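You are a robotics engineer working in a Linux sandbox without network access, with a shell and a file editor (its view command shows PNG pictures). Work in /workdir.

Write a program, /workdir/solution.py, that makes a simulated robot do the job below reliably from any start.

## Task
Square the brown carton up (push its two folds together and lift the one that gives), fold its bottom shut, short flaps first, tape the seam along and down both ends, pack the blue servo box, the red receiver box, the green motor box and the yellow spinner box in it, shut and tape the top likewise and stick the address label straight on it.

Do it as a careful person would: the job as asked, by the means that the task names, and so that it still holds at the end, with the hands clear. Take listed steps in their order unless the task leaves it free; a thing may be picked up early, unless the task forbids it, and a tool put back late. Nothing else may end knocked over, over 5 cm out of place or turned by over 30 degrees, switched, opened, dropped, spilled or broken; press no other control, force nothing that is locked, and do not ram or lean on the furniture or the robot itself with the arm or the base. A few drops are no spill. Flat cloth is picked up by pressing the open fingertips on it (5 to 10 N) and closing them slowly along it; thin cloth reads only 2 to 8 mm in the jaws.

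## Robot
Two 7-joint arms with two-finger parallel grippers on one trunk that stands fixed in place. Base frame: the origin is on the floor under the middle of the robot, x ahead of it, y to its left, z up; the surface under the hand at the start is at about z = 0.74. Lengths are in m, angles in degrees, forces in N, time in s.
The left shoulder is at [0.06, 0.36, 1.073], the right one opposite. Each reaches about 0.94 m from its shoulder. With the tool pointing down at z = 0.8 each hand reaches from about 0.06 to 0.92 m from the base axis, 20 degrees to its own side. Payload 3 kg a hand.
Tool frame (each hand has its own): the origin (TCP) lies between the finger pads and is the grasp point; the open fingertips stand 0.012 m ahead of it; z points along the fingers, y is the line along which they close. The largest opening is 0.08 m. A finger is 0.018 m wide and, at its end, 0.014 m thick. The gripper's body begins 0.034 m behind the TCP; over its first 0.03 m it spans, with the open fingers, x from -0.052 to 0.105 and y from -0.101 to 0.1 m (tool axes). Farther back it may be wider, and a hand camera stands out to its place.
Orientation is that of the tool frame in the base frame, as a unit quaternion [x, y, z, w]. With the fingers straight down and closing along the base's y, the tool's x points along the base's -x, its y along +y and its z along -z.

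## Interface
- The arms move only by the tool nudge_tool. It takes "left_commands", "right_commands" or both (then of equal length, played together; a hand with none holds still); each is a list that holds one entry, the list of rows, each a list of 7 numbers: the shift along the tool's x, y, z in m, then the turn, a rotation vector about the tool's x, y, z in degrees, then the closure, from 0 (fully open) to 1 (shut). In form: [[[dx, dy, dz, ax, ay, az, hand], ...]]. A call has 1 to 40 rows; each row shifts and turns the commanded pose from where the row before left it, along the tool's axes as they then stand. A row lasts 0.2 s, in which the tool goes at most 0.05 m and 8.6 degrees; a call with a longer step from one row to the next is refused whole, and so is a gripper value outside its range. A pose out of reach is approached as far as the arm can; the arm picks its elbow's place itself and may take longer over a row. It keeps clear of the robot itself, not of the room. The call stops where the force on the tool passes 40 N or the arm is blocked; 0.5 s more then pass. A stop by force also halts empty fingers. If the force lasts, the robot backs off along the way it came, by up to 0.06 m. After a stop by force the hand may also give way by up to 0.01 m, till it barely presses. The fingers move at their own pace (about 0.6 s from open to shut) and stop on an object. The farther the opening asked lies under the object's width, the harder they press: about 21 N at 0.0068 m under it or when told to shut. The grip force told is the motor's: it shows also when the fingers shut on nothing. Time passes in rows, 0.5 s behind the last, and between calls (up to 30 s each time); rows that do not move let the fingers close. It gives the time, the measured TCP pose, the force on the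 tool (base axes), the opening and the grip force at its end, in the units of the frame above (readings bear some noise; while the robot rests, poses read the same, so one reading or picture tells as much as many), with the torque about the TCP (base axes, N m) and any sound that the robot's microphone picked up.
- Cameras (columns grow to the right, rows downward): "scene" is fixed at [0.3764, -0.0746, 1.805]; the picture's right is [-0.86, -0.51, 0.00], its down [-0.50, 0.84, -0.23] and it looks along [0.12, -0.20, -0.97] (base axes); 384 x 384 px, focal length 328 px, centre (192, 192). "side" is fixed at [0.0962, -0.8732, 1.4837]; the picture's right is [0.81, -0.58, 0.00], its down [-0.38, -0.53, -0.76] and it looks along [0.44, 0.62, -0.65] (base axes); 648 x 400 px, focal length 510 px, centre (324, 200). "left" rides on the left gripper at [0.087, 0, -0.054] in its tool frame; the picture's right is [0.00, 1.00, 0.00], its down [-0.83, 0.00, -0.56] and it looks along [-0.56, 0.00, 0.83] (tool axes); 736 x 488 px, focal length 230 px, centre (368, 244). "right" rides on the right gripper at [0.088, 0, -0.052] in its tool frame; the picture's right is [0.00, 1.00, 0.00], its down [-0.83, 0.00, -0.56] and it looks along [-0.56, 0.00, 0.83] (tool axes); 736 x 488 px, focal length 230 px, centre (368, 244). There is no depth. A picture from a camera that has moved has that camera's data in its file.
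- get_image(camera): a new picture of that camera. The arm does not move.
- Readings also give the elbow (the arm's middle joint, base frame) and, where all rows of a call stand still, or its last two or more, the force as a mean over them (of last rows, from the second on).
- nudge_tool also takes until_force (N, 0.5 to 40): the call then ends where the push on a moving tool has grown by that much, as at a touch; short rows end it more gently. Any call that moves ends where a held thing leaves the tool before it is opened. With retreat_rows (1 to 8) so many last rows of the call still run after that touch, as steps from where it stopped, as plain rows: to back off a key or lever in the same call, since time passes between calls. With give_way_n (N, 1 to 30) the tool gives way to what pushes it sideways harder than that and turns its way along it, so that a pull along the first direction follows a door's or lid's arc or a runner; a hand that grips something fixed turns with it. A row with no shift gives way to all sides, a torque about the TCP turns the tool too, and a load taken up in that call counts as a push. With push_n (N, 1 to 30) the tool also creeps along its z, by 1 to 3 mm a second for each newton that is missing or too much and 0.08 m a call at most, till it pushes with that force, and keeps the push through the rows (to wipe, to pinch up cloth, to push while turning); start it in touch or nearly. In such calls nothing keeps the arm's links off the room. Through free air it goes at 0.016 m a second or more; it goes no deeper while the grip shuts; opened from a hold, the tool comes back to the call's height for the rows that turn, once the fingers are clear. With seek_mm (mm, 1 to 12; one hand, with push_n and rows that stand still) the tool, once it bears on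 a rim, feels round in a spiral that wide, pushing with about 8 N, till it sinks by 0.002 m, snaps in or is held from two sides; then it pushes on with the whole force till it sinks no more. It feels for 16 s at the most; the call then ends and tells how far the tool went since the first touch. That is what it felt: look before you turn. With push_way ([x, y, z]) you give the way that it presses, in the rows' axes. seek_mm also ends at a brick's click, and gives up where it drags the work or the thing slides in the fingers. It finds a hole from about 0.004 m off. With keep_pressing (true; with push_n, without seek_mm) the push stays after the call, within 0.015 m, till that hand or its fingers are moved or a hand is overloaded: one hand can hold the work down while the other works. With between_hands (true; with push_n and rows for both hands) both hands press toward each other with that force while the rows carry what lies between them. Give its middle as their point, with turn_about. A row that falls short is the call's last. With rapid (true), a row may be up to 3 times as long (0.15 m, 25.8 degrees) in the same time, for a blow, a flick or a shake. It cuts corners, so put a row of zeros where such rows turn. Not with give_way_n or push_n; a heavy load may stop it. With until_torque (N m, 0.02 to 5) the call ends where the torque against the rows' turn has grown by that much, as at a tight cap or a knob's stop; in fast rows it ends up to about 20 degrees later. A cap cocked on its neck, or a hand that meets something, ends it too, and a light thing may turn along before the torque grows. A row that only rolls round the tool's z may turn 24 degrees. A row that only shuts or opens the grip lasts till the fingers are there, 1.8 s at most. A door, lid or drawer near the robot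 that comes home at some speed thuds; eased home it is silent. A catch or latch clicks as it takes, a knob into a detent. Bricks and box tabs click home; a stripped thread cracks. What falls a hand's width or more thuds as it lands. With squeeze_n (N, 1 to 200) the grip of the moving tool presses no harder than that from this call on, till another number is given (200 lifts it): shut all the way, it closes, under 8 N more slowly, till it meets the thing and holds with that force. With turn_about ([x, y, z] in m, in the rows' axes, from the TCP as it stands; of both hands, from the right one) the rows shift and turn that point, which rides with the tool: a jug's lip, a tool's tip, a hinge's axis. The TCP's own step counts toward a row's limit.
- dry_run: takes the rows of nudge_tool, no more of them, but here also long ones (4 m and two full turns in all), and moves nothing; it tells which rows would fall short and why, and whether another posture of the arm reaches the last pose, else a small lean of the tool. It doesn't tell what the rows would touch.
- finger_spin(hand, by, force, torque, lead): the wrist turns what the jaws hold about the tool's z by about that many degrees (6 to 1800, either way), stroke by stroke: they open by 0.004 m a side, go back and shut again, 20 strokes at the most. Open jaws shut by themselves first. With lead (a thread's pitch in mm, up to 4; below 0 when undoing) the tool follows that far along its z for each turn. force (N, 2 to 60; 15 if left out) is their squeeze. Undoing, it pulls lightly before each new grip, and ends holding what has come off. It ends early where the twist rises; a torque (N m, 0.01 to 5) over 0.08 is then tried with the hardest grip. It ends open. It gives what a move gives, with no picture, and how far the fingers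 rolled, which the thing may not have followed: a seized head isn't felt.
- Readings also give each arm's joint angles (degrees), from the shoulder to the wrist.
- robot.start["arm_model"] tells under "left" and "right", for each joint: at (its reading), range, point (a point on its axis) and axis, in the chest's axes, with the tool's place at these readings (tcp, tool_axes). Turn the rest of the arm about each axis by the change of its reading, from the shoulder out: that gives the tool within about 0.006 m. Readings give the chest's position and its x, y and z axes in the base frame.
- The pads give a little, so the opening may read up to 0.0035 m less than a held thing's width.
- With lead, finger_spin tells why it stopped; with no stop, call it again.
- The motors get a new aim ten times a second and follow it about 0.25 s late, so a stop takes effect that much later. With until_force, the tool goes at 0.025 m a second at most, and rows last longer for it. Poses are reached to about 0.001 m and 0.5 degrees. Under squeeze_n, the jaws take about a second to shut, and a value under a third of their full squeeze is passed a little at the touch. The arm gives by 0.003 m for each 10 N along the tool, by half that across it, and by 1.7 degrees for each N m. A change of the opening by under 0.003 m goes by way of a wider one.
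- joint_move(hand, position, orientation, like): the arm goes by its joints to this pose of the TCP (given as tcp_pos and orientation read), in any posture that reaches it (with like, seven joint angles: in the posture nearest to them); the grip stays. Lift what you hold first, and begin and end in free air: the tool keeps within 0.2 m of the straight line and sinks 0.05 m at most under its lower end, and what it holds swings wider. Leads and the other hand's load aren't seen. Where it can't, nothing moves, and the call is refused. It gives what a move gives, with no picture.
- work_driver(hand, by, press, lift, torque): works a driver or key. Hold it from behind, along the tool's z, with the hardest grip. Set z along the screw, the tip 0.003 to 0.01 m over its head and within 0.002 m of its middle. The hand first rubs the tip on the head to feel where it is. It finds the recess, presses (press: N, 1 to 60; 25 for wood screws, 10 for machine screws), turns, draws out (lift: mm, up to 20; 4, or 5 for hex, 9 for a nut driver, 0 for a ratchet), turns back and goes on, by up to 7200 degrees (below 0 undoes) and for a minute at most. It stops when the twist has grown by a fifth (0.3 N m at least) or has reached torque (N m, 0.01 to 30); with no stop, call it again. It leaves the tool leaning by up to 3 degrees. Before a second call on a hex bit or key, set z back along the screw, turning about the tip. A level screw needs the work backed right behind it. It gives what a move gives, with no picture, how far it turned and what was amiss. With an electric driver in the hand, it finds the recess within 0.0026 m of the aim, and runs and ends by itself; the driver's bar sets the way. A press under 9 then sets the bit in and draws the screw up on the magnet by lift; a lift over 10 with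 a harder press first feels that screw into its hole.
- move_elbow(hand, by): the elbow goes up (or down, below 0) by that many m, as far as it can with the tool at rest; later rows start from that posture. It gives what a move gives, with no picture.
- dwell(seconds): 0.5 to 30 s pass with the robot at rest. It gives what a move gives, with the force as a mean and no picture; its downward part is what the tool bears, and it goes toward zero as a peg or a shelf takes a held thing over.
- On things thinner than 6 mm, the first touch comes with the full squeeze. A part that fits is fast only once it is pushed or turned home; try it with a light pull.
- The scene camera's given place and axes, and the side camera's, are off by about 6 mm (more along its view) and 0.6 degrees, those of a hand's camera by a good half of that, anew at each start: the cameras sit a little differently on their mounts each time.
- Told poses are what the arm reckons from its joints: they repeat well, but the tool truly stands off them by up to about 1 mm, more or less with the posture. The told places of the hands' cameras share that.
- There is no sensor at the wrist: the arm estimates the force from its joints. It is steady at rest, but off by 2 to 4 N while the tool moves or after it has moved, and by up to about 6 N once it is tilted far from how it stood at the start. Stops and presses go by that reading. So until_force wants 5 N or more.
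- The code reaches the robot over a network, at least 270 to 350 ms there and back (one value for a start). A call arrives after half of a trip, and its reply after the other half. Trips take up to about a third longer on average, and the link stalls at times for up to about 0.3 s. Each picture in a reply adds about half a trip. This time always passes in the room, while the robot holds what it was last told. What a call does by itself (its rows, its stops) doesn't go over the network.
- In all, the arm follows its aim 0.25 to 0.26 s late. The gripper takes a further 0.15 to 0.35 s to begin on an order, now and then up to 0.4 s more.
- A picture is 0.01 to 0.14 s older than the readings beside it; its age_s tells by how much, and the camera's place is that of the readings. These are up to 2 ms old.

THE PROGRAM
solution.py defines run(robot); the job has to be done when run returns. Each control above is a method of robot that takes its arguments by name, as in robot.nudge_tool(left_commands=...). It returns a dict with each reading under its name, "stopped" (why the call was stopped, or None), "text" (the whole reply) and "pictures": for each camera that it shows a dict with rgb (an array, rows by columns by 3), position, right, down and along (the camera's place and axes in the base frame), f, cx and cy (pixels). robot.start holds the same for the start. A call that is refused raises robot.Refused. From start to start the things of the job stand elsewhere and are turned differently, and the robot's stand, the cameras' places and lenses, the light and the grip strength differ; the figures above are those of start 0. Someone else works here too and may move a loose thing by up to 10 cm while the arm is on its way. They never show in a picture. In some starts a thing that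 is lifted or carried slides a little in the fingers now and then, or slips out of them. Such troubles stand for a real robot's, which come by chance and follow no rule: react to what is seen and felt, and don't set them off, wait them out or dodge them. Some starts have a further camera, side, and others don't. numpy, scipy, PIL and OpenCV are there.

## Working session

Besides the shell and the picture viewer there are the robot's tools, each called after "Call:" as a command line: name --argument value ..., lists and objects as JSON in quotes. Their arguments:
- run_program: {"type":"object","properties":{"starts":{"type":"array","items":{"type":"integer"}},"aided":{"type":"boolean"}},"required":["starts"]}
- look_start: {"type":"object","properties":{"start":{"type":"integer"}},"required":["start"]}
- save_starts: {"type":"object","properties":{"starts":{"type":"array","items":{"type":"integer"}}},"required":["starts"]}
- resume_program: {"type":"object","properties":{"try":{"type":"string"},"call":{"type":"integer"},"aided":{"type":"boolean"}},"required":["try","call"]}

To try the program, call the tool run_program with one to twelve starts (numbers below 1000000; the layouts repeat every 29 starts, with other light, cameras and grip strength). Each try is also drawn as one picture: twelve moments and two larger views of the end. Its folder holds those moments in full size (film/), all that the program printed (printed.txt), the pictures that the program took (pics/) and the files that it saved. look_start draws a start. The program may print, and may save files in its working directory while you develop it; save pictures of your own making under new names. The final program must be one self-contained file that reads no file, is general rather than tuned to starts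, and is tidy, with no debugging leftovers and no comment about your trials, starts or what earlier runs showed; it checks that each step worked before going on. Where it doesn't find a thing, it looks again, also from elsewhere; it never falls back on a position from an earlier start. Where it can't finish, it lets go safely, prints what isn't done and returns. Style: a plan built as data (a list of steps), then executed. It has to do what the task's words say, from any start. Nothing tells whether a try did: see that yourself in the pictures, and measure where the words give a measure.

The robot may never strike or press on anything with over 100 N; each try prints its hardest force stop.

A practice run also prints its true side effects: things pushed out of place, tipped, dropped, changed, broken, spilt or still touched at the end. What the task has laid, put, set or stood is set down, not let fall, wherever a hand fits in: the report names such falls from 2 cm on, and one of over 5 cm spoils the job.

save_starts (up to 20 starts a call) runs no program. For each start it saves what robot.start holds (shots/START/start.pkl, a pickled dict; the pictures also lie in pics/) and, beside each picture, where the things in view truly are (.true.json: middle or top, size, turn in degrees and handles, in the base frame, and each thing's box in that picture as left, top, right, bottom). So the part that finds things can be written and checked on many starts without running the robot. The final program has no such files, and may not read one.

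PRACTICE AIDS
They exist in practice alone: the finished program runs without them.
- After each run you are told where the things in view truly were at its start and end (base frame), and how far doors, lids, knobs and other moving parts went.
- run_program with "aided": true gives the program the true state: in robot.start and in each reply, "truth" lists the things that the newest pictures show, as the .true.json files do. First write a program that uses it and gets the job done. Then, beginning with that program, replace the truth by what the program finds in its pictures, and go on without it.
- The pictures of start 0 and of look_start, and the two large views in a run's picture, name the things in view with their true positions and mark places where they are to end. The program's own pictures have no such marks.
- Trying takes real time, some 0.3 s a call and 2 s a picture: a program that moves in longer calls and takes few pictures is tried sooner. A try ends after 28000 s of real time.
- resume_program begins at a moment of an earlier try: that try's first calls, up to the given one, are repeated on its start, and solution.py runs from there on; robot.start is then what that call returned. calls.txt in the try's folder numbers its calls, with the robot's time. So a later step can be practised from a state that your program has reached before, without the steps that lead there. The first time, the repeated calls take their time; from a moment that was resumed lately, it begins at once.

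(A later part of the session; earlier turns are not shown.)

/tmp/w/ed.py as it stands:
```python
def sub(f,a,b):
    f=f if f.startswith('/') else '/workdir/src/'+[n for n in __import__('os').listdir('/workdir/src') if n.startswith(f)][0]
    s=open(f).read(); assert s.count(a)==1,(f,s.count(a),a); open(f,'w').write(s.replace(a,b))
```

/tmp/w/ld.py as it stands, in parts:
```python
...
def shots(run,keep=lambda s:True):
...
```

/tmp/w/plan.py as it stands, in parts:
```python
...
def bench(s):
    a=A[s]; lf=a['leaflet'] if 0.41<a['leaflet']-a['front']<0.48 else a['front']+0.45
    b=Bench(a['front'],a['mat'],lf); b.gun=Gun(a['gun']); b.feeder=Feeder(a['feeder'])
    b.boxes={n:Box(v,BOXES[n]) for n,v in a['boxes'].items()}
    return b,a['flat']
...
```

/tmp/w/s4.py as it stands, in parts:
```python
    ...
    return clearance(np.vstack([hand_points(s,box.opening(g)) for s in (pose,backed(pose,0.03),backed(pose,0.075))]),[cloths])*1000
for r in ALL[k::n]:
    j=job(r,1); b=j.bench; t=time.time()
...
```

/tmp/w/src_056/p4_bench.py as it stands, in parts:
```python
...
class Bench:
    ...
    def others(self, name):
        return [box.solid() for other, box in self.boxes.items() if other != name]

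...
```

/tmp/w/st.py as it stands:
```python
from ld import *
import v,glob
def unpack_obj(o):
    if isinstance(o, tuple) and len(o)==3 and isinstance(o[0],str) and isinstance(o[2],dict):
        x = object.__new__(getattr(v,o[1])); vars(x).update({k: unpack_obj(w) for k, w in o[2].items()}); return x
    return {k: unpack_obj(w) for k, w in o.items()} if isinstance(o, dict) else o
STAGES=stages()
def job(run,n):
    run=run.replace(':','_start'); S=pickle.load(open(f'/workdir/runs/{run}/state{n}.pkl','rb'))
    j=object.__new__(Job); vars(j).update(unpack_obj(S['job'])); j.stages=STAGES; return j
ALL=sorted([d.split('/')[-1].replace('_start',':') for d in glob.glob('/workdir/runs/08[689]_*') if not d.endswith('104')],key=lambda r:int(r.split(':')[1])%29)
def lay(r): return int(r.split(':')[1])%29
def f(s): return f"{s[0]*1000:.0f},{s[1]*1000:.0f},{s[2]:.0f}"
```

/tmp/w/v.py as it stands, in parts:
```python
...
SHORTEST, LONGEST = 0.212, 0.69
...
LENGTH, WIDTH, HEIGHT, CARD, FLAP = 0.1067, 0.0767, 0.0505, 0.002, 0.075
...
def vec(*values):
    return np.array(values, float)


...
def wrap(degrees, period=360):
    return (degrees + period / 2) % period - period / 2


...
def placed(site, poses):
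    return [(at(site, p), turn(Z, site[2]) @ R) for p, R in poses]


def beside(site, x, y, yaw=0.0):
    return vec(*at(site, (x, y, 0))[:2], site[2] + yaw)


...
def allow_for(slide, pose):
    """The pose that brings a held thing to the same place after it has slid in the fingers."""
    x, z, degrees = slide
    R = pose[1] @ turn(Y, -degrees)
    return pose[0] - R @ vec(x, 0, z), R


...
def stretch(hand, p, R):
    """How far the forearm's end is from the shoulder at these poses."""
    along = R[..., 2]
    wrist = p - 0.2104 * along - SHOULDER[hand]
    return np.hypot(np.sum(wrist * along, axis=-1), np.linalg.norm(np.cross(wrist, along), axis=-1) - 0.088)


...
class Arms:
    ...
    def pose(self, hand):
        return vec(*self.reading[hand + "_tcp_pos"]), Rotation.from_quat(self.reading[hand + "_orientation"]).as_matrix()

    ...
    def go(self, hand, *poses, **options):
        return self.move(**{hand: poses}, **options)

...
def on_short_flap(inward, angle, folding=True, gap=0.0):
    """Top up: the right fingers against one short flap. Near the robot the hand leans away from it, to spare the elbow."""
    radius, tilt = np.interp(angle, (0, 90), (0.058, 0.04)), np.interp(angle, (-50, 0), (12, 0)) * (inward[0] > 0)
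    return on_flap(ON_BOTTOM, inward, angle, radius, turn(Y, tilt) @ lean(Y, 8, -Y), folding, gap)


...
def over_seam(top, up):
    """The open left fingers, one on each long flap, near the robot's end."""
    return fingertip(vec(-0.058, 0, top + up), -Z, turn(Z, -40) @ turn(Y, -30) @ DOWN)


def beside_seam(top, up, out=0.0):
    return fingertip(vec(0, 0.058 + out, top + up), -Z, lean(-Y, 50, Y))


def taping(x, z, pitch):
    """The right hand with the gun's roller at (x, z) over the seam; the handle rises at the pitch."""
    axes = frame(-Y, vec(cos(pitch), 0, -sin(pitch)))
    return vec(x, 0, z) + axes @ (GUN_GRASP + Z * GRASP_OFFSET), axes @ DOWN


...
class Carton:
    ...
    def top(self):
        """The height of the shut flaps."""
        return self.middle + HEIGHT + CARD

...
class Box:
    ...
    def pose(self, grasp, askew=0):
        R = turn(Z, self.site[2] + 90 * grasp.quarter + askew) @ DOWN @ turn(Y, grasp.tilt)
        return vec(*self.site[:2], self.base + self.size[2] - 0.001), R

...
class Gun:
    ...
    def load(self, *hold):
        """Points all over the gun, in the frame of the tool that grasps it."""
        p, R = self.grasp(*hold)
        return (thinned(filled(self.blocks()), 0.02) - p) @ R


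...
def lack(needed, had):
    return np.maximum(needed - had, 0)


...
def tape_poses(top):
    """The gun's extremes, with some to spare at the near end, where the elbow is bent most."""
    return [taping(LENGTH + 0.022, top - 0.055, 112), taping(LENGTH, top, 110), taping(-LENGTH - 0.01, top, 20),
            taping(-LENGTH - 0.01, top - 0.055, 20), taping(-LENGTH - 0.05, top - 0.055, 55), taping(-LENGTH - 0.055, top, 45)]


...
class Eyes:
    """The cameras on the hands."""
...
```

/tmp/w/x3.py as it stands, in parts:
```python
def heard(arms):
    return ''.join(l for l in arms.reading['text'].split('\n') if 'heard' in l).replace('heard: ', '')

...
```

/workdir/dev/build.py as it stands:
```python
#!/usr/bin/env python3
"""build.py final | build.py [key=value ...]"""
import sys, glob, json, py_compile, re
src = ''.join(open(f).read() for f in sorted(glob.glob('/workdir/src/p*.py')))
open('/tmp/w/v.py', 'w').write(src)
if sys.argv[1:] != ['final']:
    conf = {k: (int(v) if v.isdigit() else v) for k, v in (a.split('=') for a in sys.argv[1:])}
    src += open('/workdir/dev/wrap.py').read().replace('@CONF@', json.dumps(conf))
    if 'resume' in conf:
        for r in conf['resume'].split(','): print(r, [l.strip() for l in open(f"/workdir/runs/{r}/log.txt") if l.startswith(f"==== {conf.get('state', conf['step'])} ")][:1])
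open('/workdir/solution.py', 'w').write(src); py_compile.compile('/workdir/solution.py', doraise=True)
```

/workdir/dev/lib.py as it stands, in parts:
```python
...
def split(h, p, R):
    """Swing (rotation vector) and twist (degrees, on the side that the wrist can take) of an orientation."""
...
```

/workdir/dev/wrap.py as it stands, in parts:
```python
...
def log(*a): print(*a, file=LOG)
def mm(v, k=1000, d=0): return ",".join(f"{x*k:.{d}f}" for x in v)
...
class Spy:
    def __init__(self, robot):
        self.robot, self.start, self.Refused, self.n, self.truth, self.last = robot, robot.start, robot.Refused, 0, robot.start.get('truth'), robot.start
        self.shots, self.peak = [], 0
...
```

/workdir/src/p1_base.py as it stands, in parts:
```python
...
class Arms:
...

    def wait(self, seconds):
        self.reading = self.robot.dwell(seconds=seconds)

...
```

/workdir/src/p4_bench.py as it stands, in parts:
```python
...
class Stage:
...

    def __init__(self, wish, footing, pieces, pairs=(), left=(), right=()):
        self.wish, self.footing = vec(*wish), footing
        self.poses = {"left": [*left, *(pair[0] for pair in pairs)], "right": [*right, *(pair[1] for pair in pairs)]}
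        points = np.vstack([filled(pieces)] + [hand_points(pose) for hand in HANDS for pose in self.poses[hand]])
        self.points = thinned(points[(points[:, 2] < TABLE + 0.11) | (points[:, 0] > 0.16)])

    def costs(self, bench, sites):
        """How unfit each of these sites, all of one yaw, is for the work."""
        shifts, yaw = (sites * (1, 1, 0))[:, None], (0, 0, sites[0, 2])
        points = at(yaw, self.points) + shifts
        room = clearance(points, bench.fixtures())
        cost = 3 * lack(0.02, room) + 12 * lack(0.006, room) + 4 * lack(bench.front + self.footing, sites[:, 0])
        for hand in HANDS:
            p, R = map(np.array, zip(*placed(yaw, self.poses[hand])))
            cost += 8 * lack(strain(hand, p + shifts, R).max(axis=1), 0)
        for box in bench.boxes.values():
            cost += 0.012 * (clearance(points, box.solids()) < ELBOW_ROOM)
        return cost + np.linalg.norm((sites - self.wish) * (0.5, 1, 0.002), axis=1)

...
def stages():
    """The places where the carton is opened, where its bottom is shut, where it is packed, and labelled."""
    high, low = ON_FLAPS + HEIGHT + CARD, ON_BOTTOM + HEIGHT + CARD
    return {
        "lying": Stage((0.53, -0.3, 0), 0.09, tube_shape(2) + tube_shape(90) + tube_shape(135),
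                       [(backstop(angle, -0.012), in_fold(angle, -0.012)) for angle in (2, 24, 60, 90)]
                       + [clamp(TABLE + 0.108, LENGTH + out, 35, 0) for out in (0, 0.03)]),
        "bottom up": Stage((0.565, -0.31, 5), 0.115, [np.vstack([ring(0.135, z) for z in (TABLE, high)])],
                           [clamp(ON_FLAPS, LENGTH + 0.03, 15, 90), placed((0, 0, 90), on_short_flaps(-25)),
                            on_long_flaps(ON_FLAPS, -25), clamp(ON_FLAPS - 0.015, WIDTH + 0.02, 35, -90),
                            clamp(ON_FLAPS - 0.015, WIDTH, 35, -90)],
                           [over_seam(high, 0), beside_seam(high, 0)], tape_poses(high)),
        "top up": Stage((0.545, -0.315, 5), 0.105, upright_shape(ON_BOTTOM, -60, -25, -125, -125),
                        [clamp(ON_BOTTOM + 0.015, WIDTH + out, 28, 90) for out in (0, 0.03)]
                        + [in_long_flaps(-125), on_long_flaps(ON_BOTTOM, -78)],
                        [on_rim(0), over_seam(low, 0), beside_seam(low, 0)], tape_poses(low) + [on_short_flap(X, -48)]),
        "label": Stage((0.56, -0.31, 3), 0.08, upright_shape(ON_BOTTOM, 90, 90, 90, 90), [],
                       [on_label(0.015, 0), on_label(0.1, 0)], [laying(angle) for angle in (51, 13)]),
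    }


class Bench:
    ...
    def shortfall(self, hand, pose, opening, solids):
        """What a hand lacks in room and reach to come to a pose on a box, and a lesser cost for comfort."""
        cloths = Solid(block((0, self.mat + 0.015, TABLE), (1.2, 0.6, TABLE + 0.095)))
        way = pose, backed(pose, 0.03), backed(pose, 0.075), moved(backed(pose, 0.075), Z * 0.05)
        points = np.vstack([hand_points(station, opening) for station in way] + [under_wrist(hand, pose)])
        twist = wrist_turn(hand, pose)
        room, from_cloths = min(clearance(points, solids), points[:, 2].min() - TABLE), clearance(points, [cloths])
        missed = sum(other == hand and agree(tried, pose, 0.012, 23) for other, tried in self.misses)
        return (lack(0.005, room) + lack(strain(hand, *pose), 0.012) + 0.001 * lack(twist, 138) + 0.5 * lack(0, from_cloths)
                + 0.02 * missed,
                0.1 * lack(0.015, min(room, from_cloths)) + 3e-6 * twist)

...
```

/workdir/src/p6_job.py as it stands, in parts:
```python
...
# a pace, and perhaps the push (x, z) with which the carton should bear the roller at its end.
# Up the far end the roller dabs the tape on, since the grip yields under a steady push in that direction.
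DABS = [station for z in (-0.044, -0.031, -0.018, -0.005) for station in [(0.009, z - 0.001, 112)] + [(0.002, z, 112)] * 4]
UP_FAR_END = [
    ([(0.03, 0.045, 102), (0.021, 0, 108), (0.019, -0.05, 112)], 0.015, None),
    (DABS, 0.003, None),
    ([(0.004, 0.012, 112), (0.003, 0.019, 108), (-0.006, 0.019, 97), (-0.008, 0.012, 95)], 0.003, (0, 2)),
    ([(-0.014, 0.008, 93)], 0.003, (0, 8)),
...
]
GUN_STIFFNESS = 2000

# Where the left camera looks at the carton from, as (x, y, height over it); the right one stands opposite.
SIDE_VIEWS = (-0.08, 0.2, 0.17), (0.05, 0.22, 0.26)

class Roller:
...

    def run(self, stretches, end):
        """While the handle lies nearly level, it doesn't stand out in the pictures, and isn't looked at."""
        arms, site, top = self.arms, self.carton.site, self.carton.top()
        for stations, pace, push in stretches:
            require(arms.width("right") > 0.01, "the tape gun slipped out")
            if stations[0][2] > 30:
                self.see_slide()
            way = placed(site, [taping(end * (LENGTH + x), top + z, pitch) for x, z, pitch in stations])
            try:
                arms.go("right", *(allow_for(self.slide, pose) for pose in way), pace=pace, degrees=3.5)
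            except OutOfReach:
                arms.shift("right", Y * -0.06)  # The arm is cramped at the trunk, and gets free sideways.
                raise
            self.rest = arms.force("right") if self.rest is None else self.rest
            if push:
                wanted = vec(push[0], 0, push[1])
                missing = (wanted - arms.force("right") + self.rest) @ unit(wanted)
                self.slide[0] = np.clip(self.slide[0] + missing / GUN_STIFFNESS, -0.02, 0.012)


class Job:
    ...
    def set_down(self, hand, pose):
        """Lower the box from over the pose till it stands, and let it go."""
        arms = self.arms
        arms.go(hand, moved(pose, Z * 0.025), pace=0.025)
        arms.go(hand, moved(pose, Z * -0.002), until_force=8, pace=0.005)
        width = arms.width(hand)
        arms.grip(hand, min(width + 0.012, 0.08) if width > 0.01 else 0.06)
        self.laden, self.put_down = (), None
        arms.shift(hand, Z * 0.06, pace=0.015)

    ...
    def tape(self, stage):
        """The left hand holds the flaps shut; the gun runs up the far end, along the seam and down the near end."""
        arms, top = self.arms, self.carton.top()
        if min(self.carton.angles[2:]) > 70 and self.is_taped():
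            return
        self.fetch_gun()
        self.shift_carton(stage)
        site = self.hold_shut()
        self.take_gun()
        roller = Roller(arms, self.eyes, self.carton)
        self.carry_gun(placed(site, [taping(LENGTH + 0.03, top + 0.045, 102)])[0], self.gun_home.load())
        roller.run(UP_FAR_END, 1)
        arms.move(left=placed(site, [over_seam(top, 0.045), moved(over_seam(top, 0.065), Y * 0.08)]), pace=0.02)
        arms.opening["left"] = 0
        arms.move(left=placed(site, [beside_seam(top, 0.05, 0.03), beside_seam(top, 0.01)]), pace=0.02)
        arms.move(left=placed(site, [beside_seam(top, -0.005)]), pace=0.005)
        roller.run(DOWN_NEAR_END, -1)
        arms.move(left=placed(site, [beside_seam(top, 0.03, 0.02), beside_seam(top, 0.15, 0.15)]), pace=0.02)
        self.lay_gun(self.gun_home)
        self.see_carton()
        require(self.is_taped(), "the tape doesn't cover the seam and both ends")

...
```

```bash
cd /workdir; cat dev/wrap.py; python3 - <<'E'
import pickle
D=pickle.load(open('/workdir/runs/091_start131/shots.pkl','rb'))
r=D['shots'][40]['reading']; print(r.keys()); print(r.get('text'))
E
grep -n "heard" runs/091_start131/calls.txt | head -3; grep -c . runs/091_start131/calls.txt; sed -n 160,168p runs/091_start129/calls.txt; sed -n 165,181p runs/091_start129/log.txt | cut -c1-200
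```

```text
# ================================================================ development wrapper
import pickle, sys, os, time, json
CONF = json.loads('@CONF@')
BIN = open('shots.bin', 'wb')
LOG = open('log.txt', 'w', buffering=1)
def log(*a): print(*a, file=LOG)
def mm(v, k=1000, d=0): return ",".join(f"{x*k:.{d}f}" for x in v)
def thing(T, name): return next((t for t in T or [] if t['name'] == name), None)

SEEN = {}
def brief(T):
    out = ''
    for s, key in brief_all(T):
        if SEEN.get(key) != s.replace('-0 ', '0 '): out += s
        SEEN[key] = s.replace('-0 ', '0 ')
    return out

def brief_all(T):
    for t in sorted(T or [], key=lambda t: t['name']):
        n = t['name']; s = ''
        if n == 'brown carton': s += f"C[{mm(t['centre'])} y{t['yaw']:.0f} t{t['tilt']}] "
        elif n.startswith('brown carton') and 'now' in t:
            w = n.split()[2:]; s += w[0][0].upper() + w[1][0] + f"={t['now']:.0f} "
        elif 'centre' in t and (n.endswith(' box') or 'gun' in n or 'label' in n):
            s += f"{'gun' if 'gun' in n else n[:3]}[{mm(t['centre'])} y{t.get('yaw', 0):.0f} t{t.get('tilt')}] "
        yield s, n

class Spy:
    def __init__(self, robot):
        self.robot, self.start, self.Refused, self.n, self.truth, self.last = robot, robot.start, robot.Refused, 0, robot.start.get('truth'), robot.start
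        self.shots, self.peak = [], 0
    def __getattr__(self, name):
        def call(**k):
            self.n += 1
            r = getattr(self.robot, name)(**k)
            self.truth = r.get('truth', self.truth)
            who = next((f.f_code.co_name + ':' + str(f.f_lineno) for f in frames() if isinstance(f.f_locals.get('self'), Job) and f.f_code.co_name not in ('reach', 'carry', 'look_from', 'park', 'lay')), '')
            s = f"[{self.n}] {name[:5]} {who}"
            if name == 'get_image':
                shot = r['pictures'][k['camera']]; png = cv2.imencode('.png', np.asarray(shot['rgb'], np.uint8), [cv2.IMWRITE_PNG_COMPRESSION, 1])[1].tobytes()
                shot = {**shot, 'rgb': (BIN.tell(), len(png))}; BIN.write(png)
                self.shots.append(dict(n=self.n, hand=k['camera'], shot=shot, who=who, truth=r.get('truth'), reading={a: b for a, b in self.last.items() if a not in ('pictures', 'truth', 'arm_model', 'text')}))
            elif 'clock' in r:
                self.last = r
                s += f" t{r['clock']:.0f}"
                for h in HANDS:
                    if name != 'nudge_tool' or h + '_commands' in k:
                        s += f" |{h[0].upper()} {mm(r[h+'_tcp_pos'])} F{mm(r[h+'_contact_force'],1)} w{r[h+'_width']*1000:.1f} q{mm(r[h+'_joint angles'],1)}"
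                    self.peak = max(self.peak, np.linalg.norm(r[h + '_contact_force']))
                if r['stopped']: s += ' STOP ' + str(r['stopped'])
                s += ''.join(' <' + l + '>' for l in r['text'].split('\n') if 'heard' in l or 'out of reach' in l)
            t = brief(r.get('truth'))
            if t or name != 'get_image': log(s + (' ## ' + t if t else ''))
            return r
        return call

def frames():
    f = sys._getframe(1)
    while f: yield f; f = f.f_back

def true_carton(T, like):
    f = thing(T, 'brown carton')
    if not f: return None
    if like.middle is None:
        w = thing(T, 'brown carton left wall') or thing(T, 'brown carton right wall')
        b = thing(T, 'brown carton back wall')
        angle = w['now'] if w and 'left' in w['name'] else 180 - b['now'] if b else like.angles[0]
        return Carton((*f['centre'][:2], wrap(f['yaw'] + 90)), None, [angle])
    other = thing(T, 'brown carton back wall') or thing(T, 'brown carton inside')
    if not other: return None
    a = turn(Z, f['yaw']) @ Y
    c = (vec(*f['centre']) + other['centre']) / 2 if 'centre' in other else vec(*f['centre']) + a * np.sign(a @ (vec(*other['top']) - f['centre'])) * WIDTH
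    site = vec(c[0], c[1], like.site[2] + wrap(f['yaw'] - like.site[2], 180))
    angles = like.angles.copy()
    for t in T:
        if t['name'].startswith('brown carton') and t['name'].endswith('flap') and t['pivot'][2] > c[2]:
            d = turn(Z, site[2]).T @ (vec(*t['pivot']) - c)
            angles[int(d[0] > 0) if abs(d[0]) > abs(d[1]) else 2 + int(d[1] > 0)] = t['now']
    return Carton(site, like.middle, angles)

def pack_obj(o):
    if isinstance(o, (Carton, Box, Gun, Feeder, Bench)): return ('@', type(o).__name__, {k: pack_obj(v) for k, v in vars(o).items()})
    return {k: pack_obj(v) for k, v in o.items()} if isinstance(o, dict) else o
def unpack_obj(o):
    if isinstance(o, tuple) and len(o) == 3 and isinstance(o[0], str) and o[0] == '@':
        x = object.__new__(globals()[o[1]]); vars(x).update({k: unpack_obj(v) for k, v in o[2].items()}); return x
    return {k: unpack_obj(v) for k, v in o.items()} if isinstance(o, dict) else o

def dump_state(job):
    return dict(n=job.arms.robot.n, opening=job.arms.opening, aim=job.arms.aim, mounts=job.eyes.mounts, casts=job.eyes.casts,
                job=pack_obj({k: v for k, v in vars(job).items() if k not in ('arms', 'eyes', 'stages', 'put_down', 'crease_heights')}))

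def load_state(job, S):
    job.arms.robot.n = S['n']; job.arms.opening, job.arms.aim = S['opening'], S['aim']
    job.eyes.mounts, job.eyes.casts = S['mounts'], S['casts']
    if 'job' in S:
        vars(job).update(unpack_obj(S['job'])); vars(job.bench).setdefault('misses', []); g = job.bench.gun; job.bench.gun = g if hasattr(g, 'lie') else Gun(g.site); return
    job.carton = Carton(**S['carton']); b = S['bench']
    job.bench = Bench(b['front'], b['mat'], b['leaflet']); job.bench.gun = Gun(b['gun']); job.bench.feeder = Feeder(b['feeder'])
    job.bench.boxes = {k: Box(**v) for k, v in b['boxes'].items()}; job.sites = S['rest']['sites']
    job.packed = {k: Box((0, 0, 0), BOXES[k]) for k in S['rest']['packed']}

_see, _stock, _seek, _fit, _cover, _attempt = Job.see_carton, Job.take_stock, Carton.seek, fit, tape_cover, attempt
def fit(*a, **k):
    v, q = _fit(*a, **k); f = sys._getframe(1)
    if f.f_code.co_name == 'slide_of': log(f"   SLIDE {a[1]} {mm(v[:2],1000,1)} {v[2]:.1f} q{q:.2f}")
    elif isinstance(f.f_locals.get('self'), Job) or sys._getframe(2).f_code.co_name in ('confirm_carton', 'take_label', 'press_label'):
        log(f"   FIT {a[1]} {mm(v[:2])} {v[2]:.1f} q{q:.2f} d {mm(v[:2]-a[3][:2])} {v[2]-a[3][2]:.1f}")
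    return v, q
def seek(self, *a, **k):
    c, q = _seek(self, *a, **k); seek.q = q; return c, q
def tape_cover(*a):
    r = _cover(*a); log('   TAPE', np.round(r, 2)); return r
def see(job):
    spy, belief = job.arms.robot, pickle.loads(pickle.dumps(vars(job.carton)))
    try: return _see(job)
    finally:
        c = job.carton; t = true_carton(spy.truth, c)
        spy.shots[-1]['belief'] = belief; spy.shots[-1]['true'] = t and dict(vars(t))
        s = f"   SEE {mm(c.site[:2])} y{c.site[2]:.1f} a{mm(c.angles,1)} sk{c.skew:.0f} q{getattr(seek, 'q', 0):.2f}"
        if t:
            e = c.site - t.site; s += f" err {mm(e[:2],1000,1)} y{e[2]:.1f} true {mm(t.angles,1)}" + (' BAD' if np.abs(e * (1, 1, 0.0015)).max() > 0.0035 else '')
        log(s)
def stock(job):
    _stock(job); b = job.bench; f = lambda v: f"{mm(v[:2])},{v[2]:.0f}"
    log(f"   STOCK front {b.front:.3f} mat {b.mat:.3f} leaflet {b.leaflet:.3f} carton {f(job.carton.site)} gun {f(b.gun.site)} {np.round(b.gun.lie,3)} feeder {f(b.feeder.site)}",
        *(f"{k}{'*' * (k in job.packed)} {f(v.site)} h{v.size[2]*1000:.0f} z{v.base*1000:.0f}" for k, v in {**b.boxes, **job.packed}.items()))
Job.see_carton, Job.take_stock, Carton.seek = see, stock, seek
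PLAN[0] = PLAN[0]._replace(action=stock)
ATTEMPTS = CONF.get('attempts', ATTEMPTS)
_run, _Job = run, Job

def run(robot):
    global attempt, Job, PLAN
    spy = Spy(robot); job = _Job(spy); first = CONF.get('step', 0); names = [s.name for s in PLAN]
    if CONF.get('resume'):
        states = [pickle.load(open(f"/workdir/runs/{r}/state{CONF.get('state', first)}.pkl", 'rb')) for r in CONF['resume'].split(',')]
        load_state(job, min(states, key=lambda S: sum(np.linalg.norm(S['aim'][h][0] - job.arms.pose(h)[0]) for h in HANDS)))
    PLAN = [s._replace(back=min(s.back, i)) for i, s in enumerate(PLAN[first:CONF.get('last', 99) + 1])]
    def attempt(robot, name, action, *arguments):
        index = names.index(name) if name in names else 99
        if index < 99 and not os.path.exists(f'state{index}.pkl'): pickle.dump(dump_state(job), open(f'state{index}.pkl', 'wb'))
        log(f"==== {index} {name} after call {spy.n} cpu {time.process_time():.0f}"); spy.peak = 0
        def logged(*a):
            try: action(*a)
            except Exception as e: log('   TROUBLE', repr(e)[:150]); raise
        ok = _attempt(robot, name, logged, *arguments)
        log(f"   peak {spy.peak:.0f}", {k: np.round(v, 3).tolist() for k, v in job.sites.items()} if index == 1 else '')
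        return ok
    _Job.__new__ = lambda *a: job; _Job.__init__ = lambda *a: None
    try: _run(spy)
    finally:
        pickle.dump(dump_state(job), open(f'state{first + len(PLAN)}.pkl', 'wb'))
        BIN.close()
        pickle.dump(dict(shots=spy.shots, mounts=job.eyes.mounts, casts=job.eyes.casts), open('shots.pkl', 'wb'))
dict_keys(['stopped', 'clock', 'left_tcp_pos', 'left_orientation', 'left_contact_force', 'left_ft_torque', 'left_width', 'left_grasp_force', 'left_joint angles', 'left_elbow', 'right_tcp_pos', 'right_orientation', 'right_contact_force', 'right_ft_torque', 'right_width', 'right_grasp_force', 'right_joint angles', 'right_elbow', "left joints allow a turn about the tool's z of", "right joints allow a turn about the tool's z of", 'chest position', 'chest axes'])
None
447
160 418.4 s dwell
161 422.2 s nudge_tool
162 426.2 s nudge_tool
163 426.6 s get_image
164 427.1 s get_image
165 433.8 s nudge_tool
166 434.1 s get_image
167 434.6 s get_image
168 439.4 s nudge_tool
[169] nudge hold_shut:1911 t440 |L 626,-268,940 F-1,2,2 w0.0 q19,65,47,62,-27,44,-34 ## C[559,-234,866 y-175 t90] Fb=82 
[170] nudge hold_shut:1913 t443 |L 501,-312,941 F1,1,0 w24.1 q45,44,15,83,-40,31,49 ## C[545,-235,866 y-175 t90] Bt=0 Bw=88 Fb=83 Lw=92 Rw=92 
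[171] nudge hold_shut:1914 t445 |L 500,-312,934 F-1,1,7 w24.5 q46,45,15,83,-41,30,49 ## Fb=90 
[172] nudge hold_shut:1915 t446 |R 631,-344,959 F1,-2,0 w0.0 q-22,16,16,117,30,57,-119 ## C[545,-236,866 y-175 t90] 
[173] nudge hold_shut:1917 t449 |R 602,-437,1080 F0,-3,-0 w79.4 q-23,2,12,114,8,68,-121 ## Bt=1 
   FIT card 559,-313 4.8 q0.68 d -4,-2 0.6
[175] nudge grip_gun:1829 t455 |R 451,-620,1100 F1,-1,0 w79.4 q-41,-15,7,130,2,64,-35
[176] joint grip_gun:1829 t457 |L 500,-313,934 F1,-0,8 w24.1 q46,45,15,83,-40,30,49 |R 450,-620,1100 F2,-2,1 w79.4 q-0,-18,-31,131,-10,65,-26
[177] nudge grip_gun:1832 t461 |R 564,-671,937 F2,-2,-0 w55.6 q-3,20,-30,117,14,47,-63
   FIT gun 749,-630 22.1 q0.60 d -0,2 0.2
[179] nudge home_in:1491 t463 |R 563,-670,837 F1,-2,0 w55.6 q-6,31,-26,118,23,37,-69
   FIT gun 748,-632 21.9 q0.53 d -2,-3 -0.2
[181] nudge home_in:1491 t467 |R 561,-671,777 F1,-1,-0 w55.6 q-9,38,-22,116,26,31,-72
[182] nudge grip_gun:1835 t469 |R 562,-671,777 F1,-2,-1 w22.0 q-9,38,-22,116,26,31,-72 ## gun[600,-636,769 y22 t0] 
[184] nudge carry_gun:1859 t475 |R 665,-487,940 F2,-3,-2 w22.0 q-8,35,-18,92,48,86,-6 ## gun[708,-479,912 y-14 t58] 
[185] nudge carry_gun:1859 t480 |R 768,-304,1139 F2,-1,-1 w22.0 q-12,44,-2,69,84,108,78 ## gun[774,-282,1091 y128 t107] 
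[187] nudge tape:1933 t484 |R 786,-302,1030 F2,-2,-2 w22.0 q-8,58,-9,52,74,108,86 ## gun[783,-293,977 y-177 t90] 
```

```bash
cd /workdir; for s in 129 139 131 138; do echo == $s; awk '/==== 9 /{f=1} f' runs/091_start$s/log.txt | grep -E "SLIDE|nudge tape:|FIT card" | head -14 | cut -c1-150; done; grep -c SLIDE runs/091_start129/log.txt
```

```text
== 129
   FIT card 562,-311 4.5 q0.69 d -2,0 0.3
   FIT card 559,-313 4.8 q0.68 d -4,-2 0.6
[187] nudge tape:1933 t484 |R 786,-302,1030 F2,-2,-2 w22.0 q-8,58,-9,52,74,108,86 ## gun[783,-293,977 y-177 t90] 
[189] nudge tape:1933 t490 |R 771,-304,1051 F5,-2,-2 w22.4 q-7,52,-9,59,72,108,84 ## C[545,-237,866 y-175 t90] gun[770,-296,998 y-173 t90] 
[190] nudge tape:1933 t495 |R 771,-303,1075 F6,-3,-1 w22.4 q-7,50,-9,58,72,109,86 ## gun[769,-296,1021 y-173 t89] 
[192] nudge tape:1933 t503 |R 708,-308,1119 F5,-2,10 w22.0 q-6,30,-10,86,70,103,65 <heard: rip> ## gun[719,-300,1066 y-174 t90] 
[194] nudge tape:1933 t506 |R 696,-308,1120 F6,-3,9 w22.0 q-6,27,-10,89,70,102,62 ## gun[708,-299,1068 y-180 t90] 
[196] nudge tape:1933 t508 |R 662,-310,1124 F4,-2,5 w22.0 q-6,20,-10,99,69,100,55 <heard: rip> ## gun[678,-300,1072 y66 t90] 
[198] nudge tape:1933 t511 |R 615,-313,1125 F4,-2,8 w22.0 q-6,12,-11,110,68,99,48 <heard: rip> ## gun[636,-303,1076 y9 t90] 
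[199] nudge tape:1934 t514 |L 489,-235,997 F-1,-1,-3 w24.1 q39,27,17,102,-37,27,47 ## C[545,-236,866 y-175 t90] gun[635,-303,1076 y11 t91] 
[200] nudge tape:1936 t517 |L 553,-246,943 F-0,1,-1 w0.0 q0,63,58,96,-36,10,-28 ## gun[635,-303,1076 y10 t90] 
[201] nudge tape:1937 t518 |L 553,-246,934 F-2,0,8 w0.0 q0,64,57,95,-37,9,-29 ## C[545,-237,866 y-175 t90] gun[635,-303,1075 y10 t90] 
[203] nudge tape:1938 t521 |R 567,-316,1126 F3,-2,5 w22.0 q-7,4,-12,120,66,98,44 <heard: rip> ## gun[589,-306,1077 y11 t91] 
[205] nudge tape:1938 t524 |R 515,-322,1126 F2,-2,6 w22.0 q-8,-4,-12,130,64,98,40 <heard: rip, rip> ## gun[539,-311,1078 y10 t91] 
== 139
   FIT card 559,-307 4.3 q0.61 d -2,1 -0.5
   FIT card 560,-309 4.8 q0.66 d -2,-1 -0.0
[153] nudge tape:1933 t424 |R 788,-296,1029 F0,-2,-7 w22.0 q-8,57,-7,55,77,108,85 ## gun[786,-287,980 y-178 t91] 
[155] nudge tape:1933 t430 |R 773,-298,1051 F4,-2,-10 w22.0 q-8,51,-8,62,76,107,83 ## gun[772,-289,1002 y-177 t91] 
[156] nudge tape:1933 t435 |R 772,-298,1075 F5,-2,-10 w22.0 q-8,49,-7,63,76,108,84 <heard: rip> ## gun[771,-289,1025 y-177 t91] 
[158] nudge tape:1933 t443 |R 709,-304,1114 F1,0,-3 w22.0 q-6,31,-10,86,74,104,63 <heard: rip> ## gun[722,-294,1067 y-178 t90] 
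[160] nudge tape:1933 t446 |R 697,-305,1116 F2,-2,3 w22.0 q-6,28,-10,90,74,104,60 ## gun[711,-295,1069 y179 t90] 
[162] nudge tape:1933 t449 |R 664,-307,1118 F1,0,2 w22.0 q-6,23,-10,98,73,103,54 <heard: rip> ## gun[682,-297,1072 y43 t91] 
[164] nudge tape:1933 t452 |R 617,-310,1120 F2,-2,4 w22.0 q-6,14,-11,110,71,102,47 <heard: rip> ## gun[638,-299,1076 y14 t91] 
[165] nudge tape:1934 t455 |L 492,-230,998 F2,1,-4 w24.0 q39,27,17,103,-37,26,47 ## Bt=0 gun[637,-299,1076 y15 t91] 
[166] nudge tape:1936 t458 |L 556,-241,942 F-0,1,-2 w0.0 q-1,62,58,96,-36,10,-29
[167] nudge tape:1937 t459 |L 556,-242,933 F0,0,5 w0.0 q0,63,57,96,-36,9,-29 ## gun[637,-299,1076 y14 t91] 
[169] nudge tape:1938 t462 |R 570,-314,1121 F0,-1,-2 w22.0 q-7,7,-12,119,69,101,42 <heard: rip> ## gun[592,-303,1077 y11 t91] 
[171] nudge tape:1938 t465 |R 517,-318,1121 F3,-1,4 w22.0 q-8,-1,-13,129,66,101,37 <heard: rip> ## gun[542,-307,1079 y9 t91] 
== 131
   FIT card 551,-306 4.0 q0.59 d -3,2 -0.8
   FIT card 552,-309 4.8 q0.61 d -2,-1 0.1
[161] nudge tape:1933 t434 |R 780,-297,1029 F1,-1,-4 w21.8 q-11,54,-3,66,83,106,81 ## gun[778,-289,979 y-175 t90] 
[163] nudge tape:1933 t440 |R 765,-298,1050 F3,1,-5 w21.8 q-11,49,-3,72,83,106,79 <heard: rip, rip> ## C[537,-234,866 y-175 t90] gun[764,-290,1000 y-1
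[164] nudge tape:1933 t445 |R 764,-298,1074 F5,1,-4 w21.8 q-10,46,-5,73,84,107,80 <heard: rip> ## C[537,-235,867 y-175 t90] gun[763,-290,1024 y-175 t9
[166] nudge tape:1933 t453 |R 701,-302,1115 F2,0,1 w21.8 q-11,32,-5,90,81,108,62 <heard: rip> ## C[537,-234,866 y-175 t90] gun[713,-294,1066 y-174 t90
[168] nudge tape:1933 t455 |R 689,-303,1116 F3,0,7 w21.8 q-11,30,-5,93,81,108,58 ## gun[703,-294,1069 y-176 t90] 
[170] nudge tape:1933 t458 |R 656,-306,1119 F3,1,5 w21.8 q-12,24,-5,101,79,108,52 <heard: rip> ## gun[673,-296,1072 y-6 t90] 
[172] nudge tape:1933 t461 |R 608,-309,1121 F3,-0,6 w21.8 q-12,17,-6,111,77,109,44 <heard: rip> ## gun[629,-300,1076 y4 t90] 
[173] nudge tape:1934 t463 |L 485,-230,997 F-1,2,0 w23.9 q39,26,17,104,-38,26,48 ## Bt=0 gun[629,-300,1076 y5 t90] 
[174] nudge tape:1936 t466 |L 548,-240,943 F-2,3,3 w0.0 q-1,62,58,98,-37,10,-27 ## gun[629,-300,1076 y4 t90] 
[175] nudge tape:1937 t468 |L 548,-241,933 F-3,1,13 w0.0 q-1,64,58,97,-40,9,-26 ## C[537,-235,866 y-175 t90] gun[629,-301,1076 y3 t90] 
[177] nudge tape:1938 t470 |R 562,-314,1121 F3,1,4 w21.8 q-13,11,-7,120,74,110,40 <heard: rip> ## gun[583,-304,1077 y6 t90] 
[179] nudge tape:1938 t473 |R 509,-319,1121 F3,0,4 w21.8 q-15,3,-8,129,71,110,34 <heard: rip, rip> ## gun[533,-310,1078 y3 t90] 
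== 138
   FIT card 533,-300 3.5 q0.58 d -1,3 -0.9
   FIT card 532,-301 5.4 q0.57 d -2,2 1.0
[140] nudge tape:1933 t390 |R 760,-292,1030 F2,1,-4 w21.9 q-8,49,-6,71,78,106,79 ## gun[759,-283,984 y-178 t91] 
[142] nudge tape:1933 t396 |R 744,-293,1051 F6,2,-4 w22.1 q-7,44,-9,76,79,107,77 <heard: rip> ## gun[744,-284,1004 y-178 t91] 
[143] nudge tape:1933 t401 |R 743,-293,1075 F6,3,-4 w22.1 q-7,42,-8,76,79,107,79 <heard: rip> ## gun[743,-284,1028 y-178 t91] 
[145] nudge tape:1933 t409 |R 680,-298,1114 F2,1,-4 w22.1 q-7,27,-9,95,76,105,60 ## gun[693,-289,1069 y179 t90] 
[147] nudge tape:1933 t412 |R 668,-300,1113 F4,2,6 w21.9 q-7,24,-9,98,76,105,57 <heard: rip> ## gun[683,-290,1069 y175 t91] 
[149] nudge tape:1933 t415 |R 636,-303,1116 F4,3,5 w21.9 q-8,19,-9,106,74,104,50 <heard: rip> ## gun[653,-293,1073 y41 t91] 
[151] nudge tape:1933 t418 |R 588,-307,1117 F4,2,4 w21.9 q-8,12,-10,116,72,104,44 <heard: rip> ## gun[609,-297,1076 y11 t91] 
[152] nudge tape:1934 t420 |L 465,-224,998 F1,-2,2 w23.9 q40,23,17,108,-38,25,48 ## gun[609,-297,1076 y12 t91] 
[153] nudge tape:1936 t423 |L 529,-236,942 F-0,-1,1 w0.0 q-2,60,58,102,-38,7,-25 ## gun[609,-297,1076 y11 t91] 
[154] nudge tape:1937 t424 |L 529,-237,934 F-2,-0,12 w0.0 q-1,60,57,101,-38,6,-26 ## gun[608,-297,1076 y10 t90] 
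[156] nudge tape:1938 t427 |R 542,-310,1118 F5,2,9 w21.9 q-9,5,-11,125,70,104,40 <heard: rip> ## gun[564,-300,1077 y9 t91] 
[158] nudge tape:1938 t430 |R 487,-315,1118 F3,2,4 w21.9 q-10,-4,-12,134,67,104,34 <heard: rip, rip> ## C[517,-228,866 y-175 t90] gun[512,-305,1079 y7
0
```

```bash
cd /tmp/w; cp -r /workdir/src src_091b; python3 - <<'E'
from ed import sub
sub('p1','''    def wait(self, seconds):''','''    def heard(self, sound):
        return any(line.startswith("heard") and sound in line for line in self.reading["text"].split("\\n"))

    def wait(self, seconds):''')
sub('p6','''# Up the far end the roller dabs the tape on, since the grip yields under a steady push in that direction.
DABS = [station for z in (-0.044, -0.031, -0.018, -0.005) for station in [(0.009, z - 0.001, 112)] + [(0.002, z, 112)] * 4]
UP_FAR_END = [
    ([(0.03, 0.045, 102), (0.021, 0, 108), (0.019, -0.05, 112)], 0.015, None),
    (DABS, 0.003, None),
''','''TO_FAR_END = [([(0.03, 0.045, 102), (0.021, 0, 108), (0.019, -0.05, 112)], 0.015, None)]
OVER_FAR_END = [
''')
sub('p6','''GUN_STIFFNESS = 2000
''','''GUN_STIFFNESS = 2000
# Up the far end the roller dabs the tape on, since the grip yields under a steady push in that direction.
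DAB_HEIGHTS, DAB_DEPTHS = (-0.044, -0.031, -0.018, -0.005), (0.001, -0.002, -0.005)
''')
sub('p6','''            way = placed(site, [taping(end * (LENGTH + x), top + z, pitch) for x, z, pitch in stations])
            try:
                arms.go("right", *(allow_for(self.slide, pose) for pose in way), pace=pace, degrees=3.5)
''','''            try:
                arms.go("right", *(self.pose(end * (LENGTH + x), z, pitch) for x, z, pitch in stations), pace=pace, degrees=3.5)
''')
sub('p6','''        arms, site, top = self.arms, self.carton.site, self.carton.top()
        for stations, pace, push in stretches:''','''        arms = self.arms
        for stations, pace, push in stretches:''')
sub('p6','''    def run(self, stretches, end):''','''    def pose(self, x, z, pitch):
        """The hand's pose at a station. Where the elbow can't bend enough, the gun is swung a little about its roller."""
        poses = [allow_for(self.slide, *placed(beside(self.carton.site, x, 0, yaw), [taping(0, self.carton.top() + z, pitch)]))
                 for yaw in range(9)]
        return next((pose for pose in poses if stretch("right", *pose) > SHORTEST - 0.01), poses[-1])

    def dab(self):
        """Stick the tape on up the far end. The first dab goes deeper till the tape is heard to unroll."""
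        for x in DAB_DEPTHS:
            first, *others = [[(0.009, z - 0.001, 112)] + [(x, z, 112)] * 4 for z in DAB_HEIGHTS]
            self.run([(first + others[0][:1], 0.003, None)], 1)
            if self.arms.heard("rip"):
                break
        self.run([(sum(others, [])[1:], 0.003, None)], 1)

    def run(self, stretches, end):''')
sub('p6','''        roller.run(UP_FAR_END, 1)
''','''        roller.run(TO_FAR_END, 1)
        roller.dab()
        roller.run(OVER_FAR_END, 1)
''')
sub('p4','''    def __init__(self, wish, footing, pieces, pairs=(), left=(), right=()):
        self.wish, self.footing = vec(*wish), footing
''','''    def __init__(self, wish, footing, pieces, pairs=(), left=(), right=(), nearest=0.0):
        self.wish, self.footing, self.nearest = vec(*wish), footing, nearest
''')
sub('p4','''4 * lack(bench.front + self.footing, sites[:, 0])''','''4 * lack(max(bench.front + self.footing, self.nearest), sites[:, 0])''')
sub('p4','''[over_seam(high, 0), beside_seam(high, 0)], tape_poses(high)),''','''[over_seam(high, 0), beside_seam(high, 0)], tape_poses(high), 0.53),''')
sub('p4','''tape_poses(low) + [on_short_flap(X, -48)]),''','''tape_poses(low) + [on_short_flap(X, -48)], 0.515),''')
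sub('p4','''0.5 * lack(0, from_cloths)''','''0.35 * lack(0, from_cloths)''')
sub('/workdir/dev/wrap.py','''    if f.f_code.co_name == 'slide_of': log(f"   SLIDE {a[1]} {mm(v[:2],1000,1)} {v[2]:.1f} q{q:.2f}")
    elif isinstance''','''    if isinstance''')
sub('/workdir/dev/wrap.py','''def seek(self, *a, **k):''','''_slide = Eyes.slide_of
def slide_of(self, *a, **k):
    v, q = _slide(self, *a, **k); log(f"   SLIDE {a[1]} {mm(v[:2],1000,1)} {v[2]:.1f} q{q:.2f}"); return v, q
Eyes.slide_of = slide_of
def seek(self, *a, **k):''')
E
/workdir/dev/build.py resume=091_start129 step=9 last=9 attempts=2;  sed -i 's/^for r in ALL\[k::n\]:/for r in ALL[k::n]:/' s4.py
```

```text
091_start129 ['==== 9 tape the bottom after call 164 cpu 52']
```

Call:
resume_program --try "091_start129" --call 164 --aided true

```text
start 129: the program ran to its end; ended at 637 s after 85 calls; force stops 0; side effects: parcel right is still touched; parcel back bottom is still touched; picture: runs/092_start129/film.png
truly, at the start (base frame, m): brown carton middle [0.542, -0.271, 0.742], turned -77.0 degrees; blue servo box middle [0.468, -0.104, 0.754], turned 26.0 degrees; brown carton inside top [0.499, -0.281, 0.818], turned -77.0 degrees; red receiver box middle [0.43, -0.005, 0.752], turned 84.0 degrees; green motor box middle [0.549, -0.094, 0.76], turned 3.0 degrees; yellow spinner box middle [0.688, 0.023, 0.758], turned -78.0 degrees; address label middle [0.699, -0.089, 0.815], turned -120.0 degrees; yellow polishing cloth middle [0.383, 0.151, 0.763], its own corners [[0.462, 0.175, 0.743], [0.442, 0.101, 0.75], [0.401, 0.096, 0.741], [0.357, 0.234, 0.742]], 22% lying open; brown carton left bottom flap middle [0.453, -0.262, 0.748], turned to 0.0 degrees (shut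 90.0, open 0.0); brown carton front bottom flap middle [0.456, -0.292, 0.742], turned to 0.0 degrees (shut 90.0, open 0.0); brown carton back bottom flap middle [0.491, -0.438, 0.751], turned to 0.0 degrees (shut 90.0, open 0.0); grey sock middle [0.561, 0.13, 0.769], its own corners (two of the hem, then the upper outer ends) [[0.535, 0.095, 0.745], [0.59, 0.147, 0.749], [0.548, 0.166, 0.75], [0.593, 0.171, 0.75]], the middle of its top edge [0.559, 0.091, 0.775], 21% lying open; brown carton right bottom flap middle [0.501, -0.466, 0.744], turned to -0.0 degrees (shut 90.0, open 0.0); brown carton left wall middle [0.535, -0.242, 0.748], turned to 2.0 degrees (shut 90.0, open 0.0); brown carton back wall middle [0.577, -0.417, 0.751], turned to 178.0 degrees (shut 90.0, open 0.0); brown carton right wall middle [0.584, -0.446, 0.744], turned to 2.0 degrees (shut 90.0, open 0.0)
truly, at the end (base frame, m): brown carton middle [0.243, -0.21, 0.823], turned -158.0 degrees; blue servo box middle [0.624, -0.013, 0.754], turned -3.0 degrees; brown carton inside top [0.24, -0.282, 0.874], turned -158.0 degrees; red receiver box middle [0.43, -0.005, 0.752], turned 84.0 degrees; green motor box middle [0.768, -0.229, 0.76], turned 0.0 degrees; yellow spinner box middle [0.708, 0.032, 0.758], turned -91.0 degrees; address label middle [0.699, -0.089, 0.815], turned -120.0 degrees; red tape gun middle [0.617, -0.631, 0.769], turned 22.0 degrees; yellow polishing cloth middle [0.383, 0.151, 0.763], its own corners [[0.462, 0.175, 0.743], [0.442, 0.101, 0.75], [0.401, 0.096, 0.741], [0.357, 0.234, 0.742]], 22% lying open; brown carton back wall middle [0.282, -0.356, 0.848], turned to 91.6 degrees (shut 90.0, open 0.0); brown carton back bottom flap middle [0.234, -0.329,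 0.906], turned to 50.7 degrees (shut 90.0, open 0.0); brown carton left bottom flap middle [0.292, -0.26, 0.91], turned to 88.3 degrees (shut 90.0, open 0.0); brown carton back top flap middle [0.329, -0.357, 0.772], turned to -0.3 degrees (shut 90.0, open 0.0); brown carton left wall middle [0.348, -0.249, 0.889], turned to 88.4 degrees (shut 90.0, open 0.0); red terry cloth middle [0.627, 0.304, 0.76], its own corners [[0.617, 0.329, 0.743], [0.731, 0.328, 0.743], [0.74, 0.3, 0.743], [0.544, 0.37, 0.743]], 26% lying open; grey sock middle [0.561, 0.13, 0.769], its own corners (two of the hem, then the upper outer ends) [[0.535, 0.095, 0.745], [0.59, 0.147, 0.749], [0.548, 0.166, 0.75], [0.593, 0.171, 0.75]], the middle of its top edge [0.559, 0.091, 0.775], 21% lying open
truly, parts that move: brown carton left bottom flap turns from 90 (shut) to 0 (open) degrees: 0 at the start, 0 to 150.1 on the way, 88.3 at the end; brown carton front bottom flap turns from 90 (shut) to 0 (open) degrees: 0 at the start, 0 to 90.3 on the way, 52.8 at the end; brown carton back bottom flap turns from 90 (shut) to 0 (open) degrees: 0 at the start, 0 to 90.3 on the way, 50.7 at the end; brown carton right bottom flap turns from 90 (shut) to 0 (open) degrees: -0 at the start, -0 to 150.5 on the way, 88.7 at the end; brown carton left wall turns from 90 (shut) to 0 (open) degrees: 2 at the start, 2 to 135 on the way, 88.4 at the end; brown carton back wall turns from 90 (shut) to 0 (open) degrees: 178 at the start, 45 to 178 on the way, 91.6 at the end; brown carton right wall turns from 90 (shut) to 0 (open) degrees: 2 at the start, 2 to 135 on the way, 90.7 at the end; brown carton back top flap turns from 90 (shut) to 0 (open) degrees: 0 at the start, -2.3 to 1 on the way, -0.3 at the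 end
While trying to tape the bottom: the carton isn't found
While trying to find the things again: the carton isn't found
Not done: tape the bottom
```

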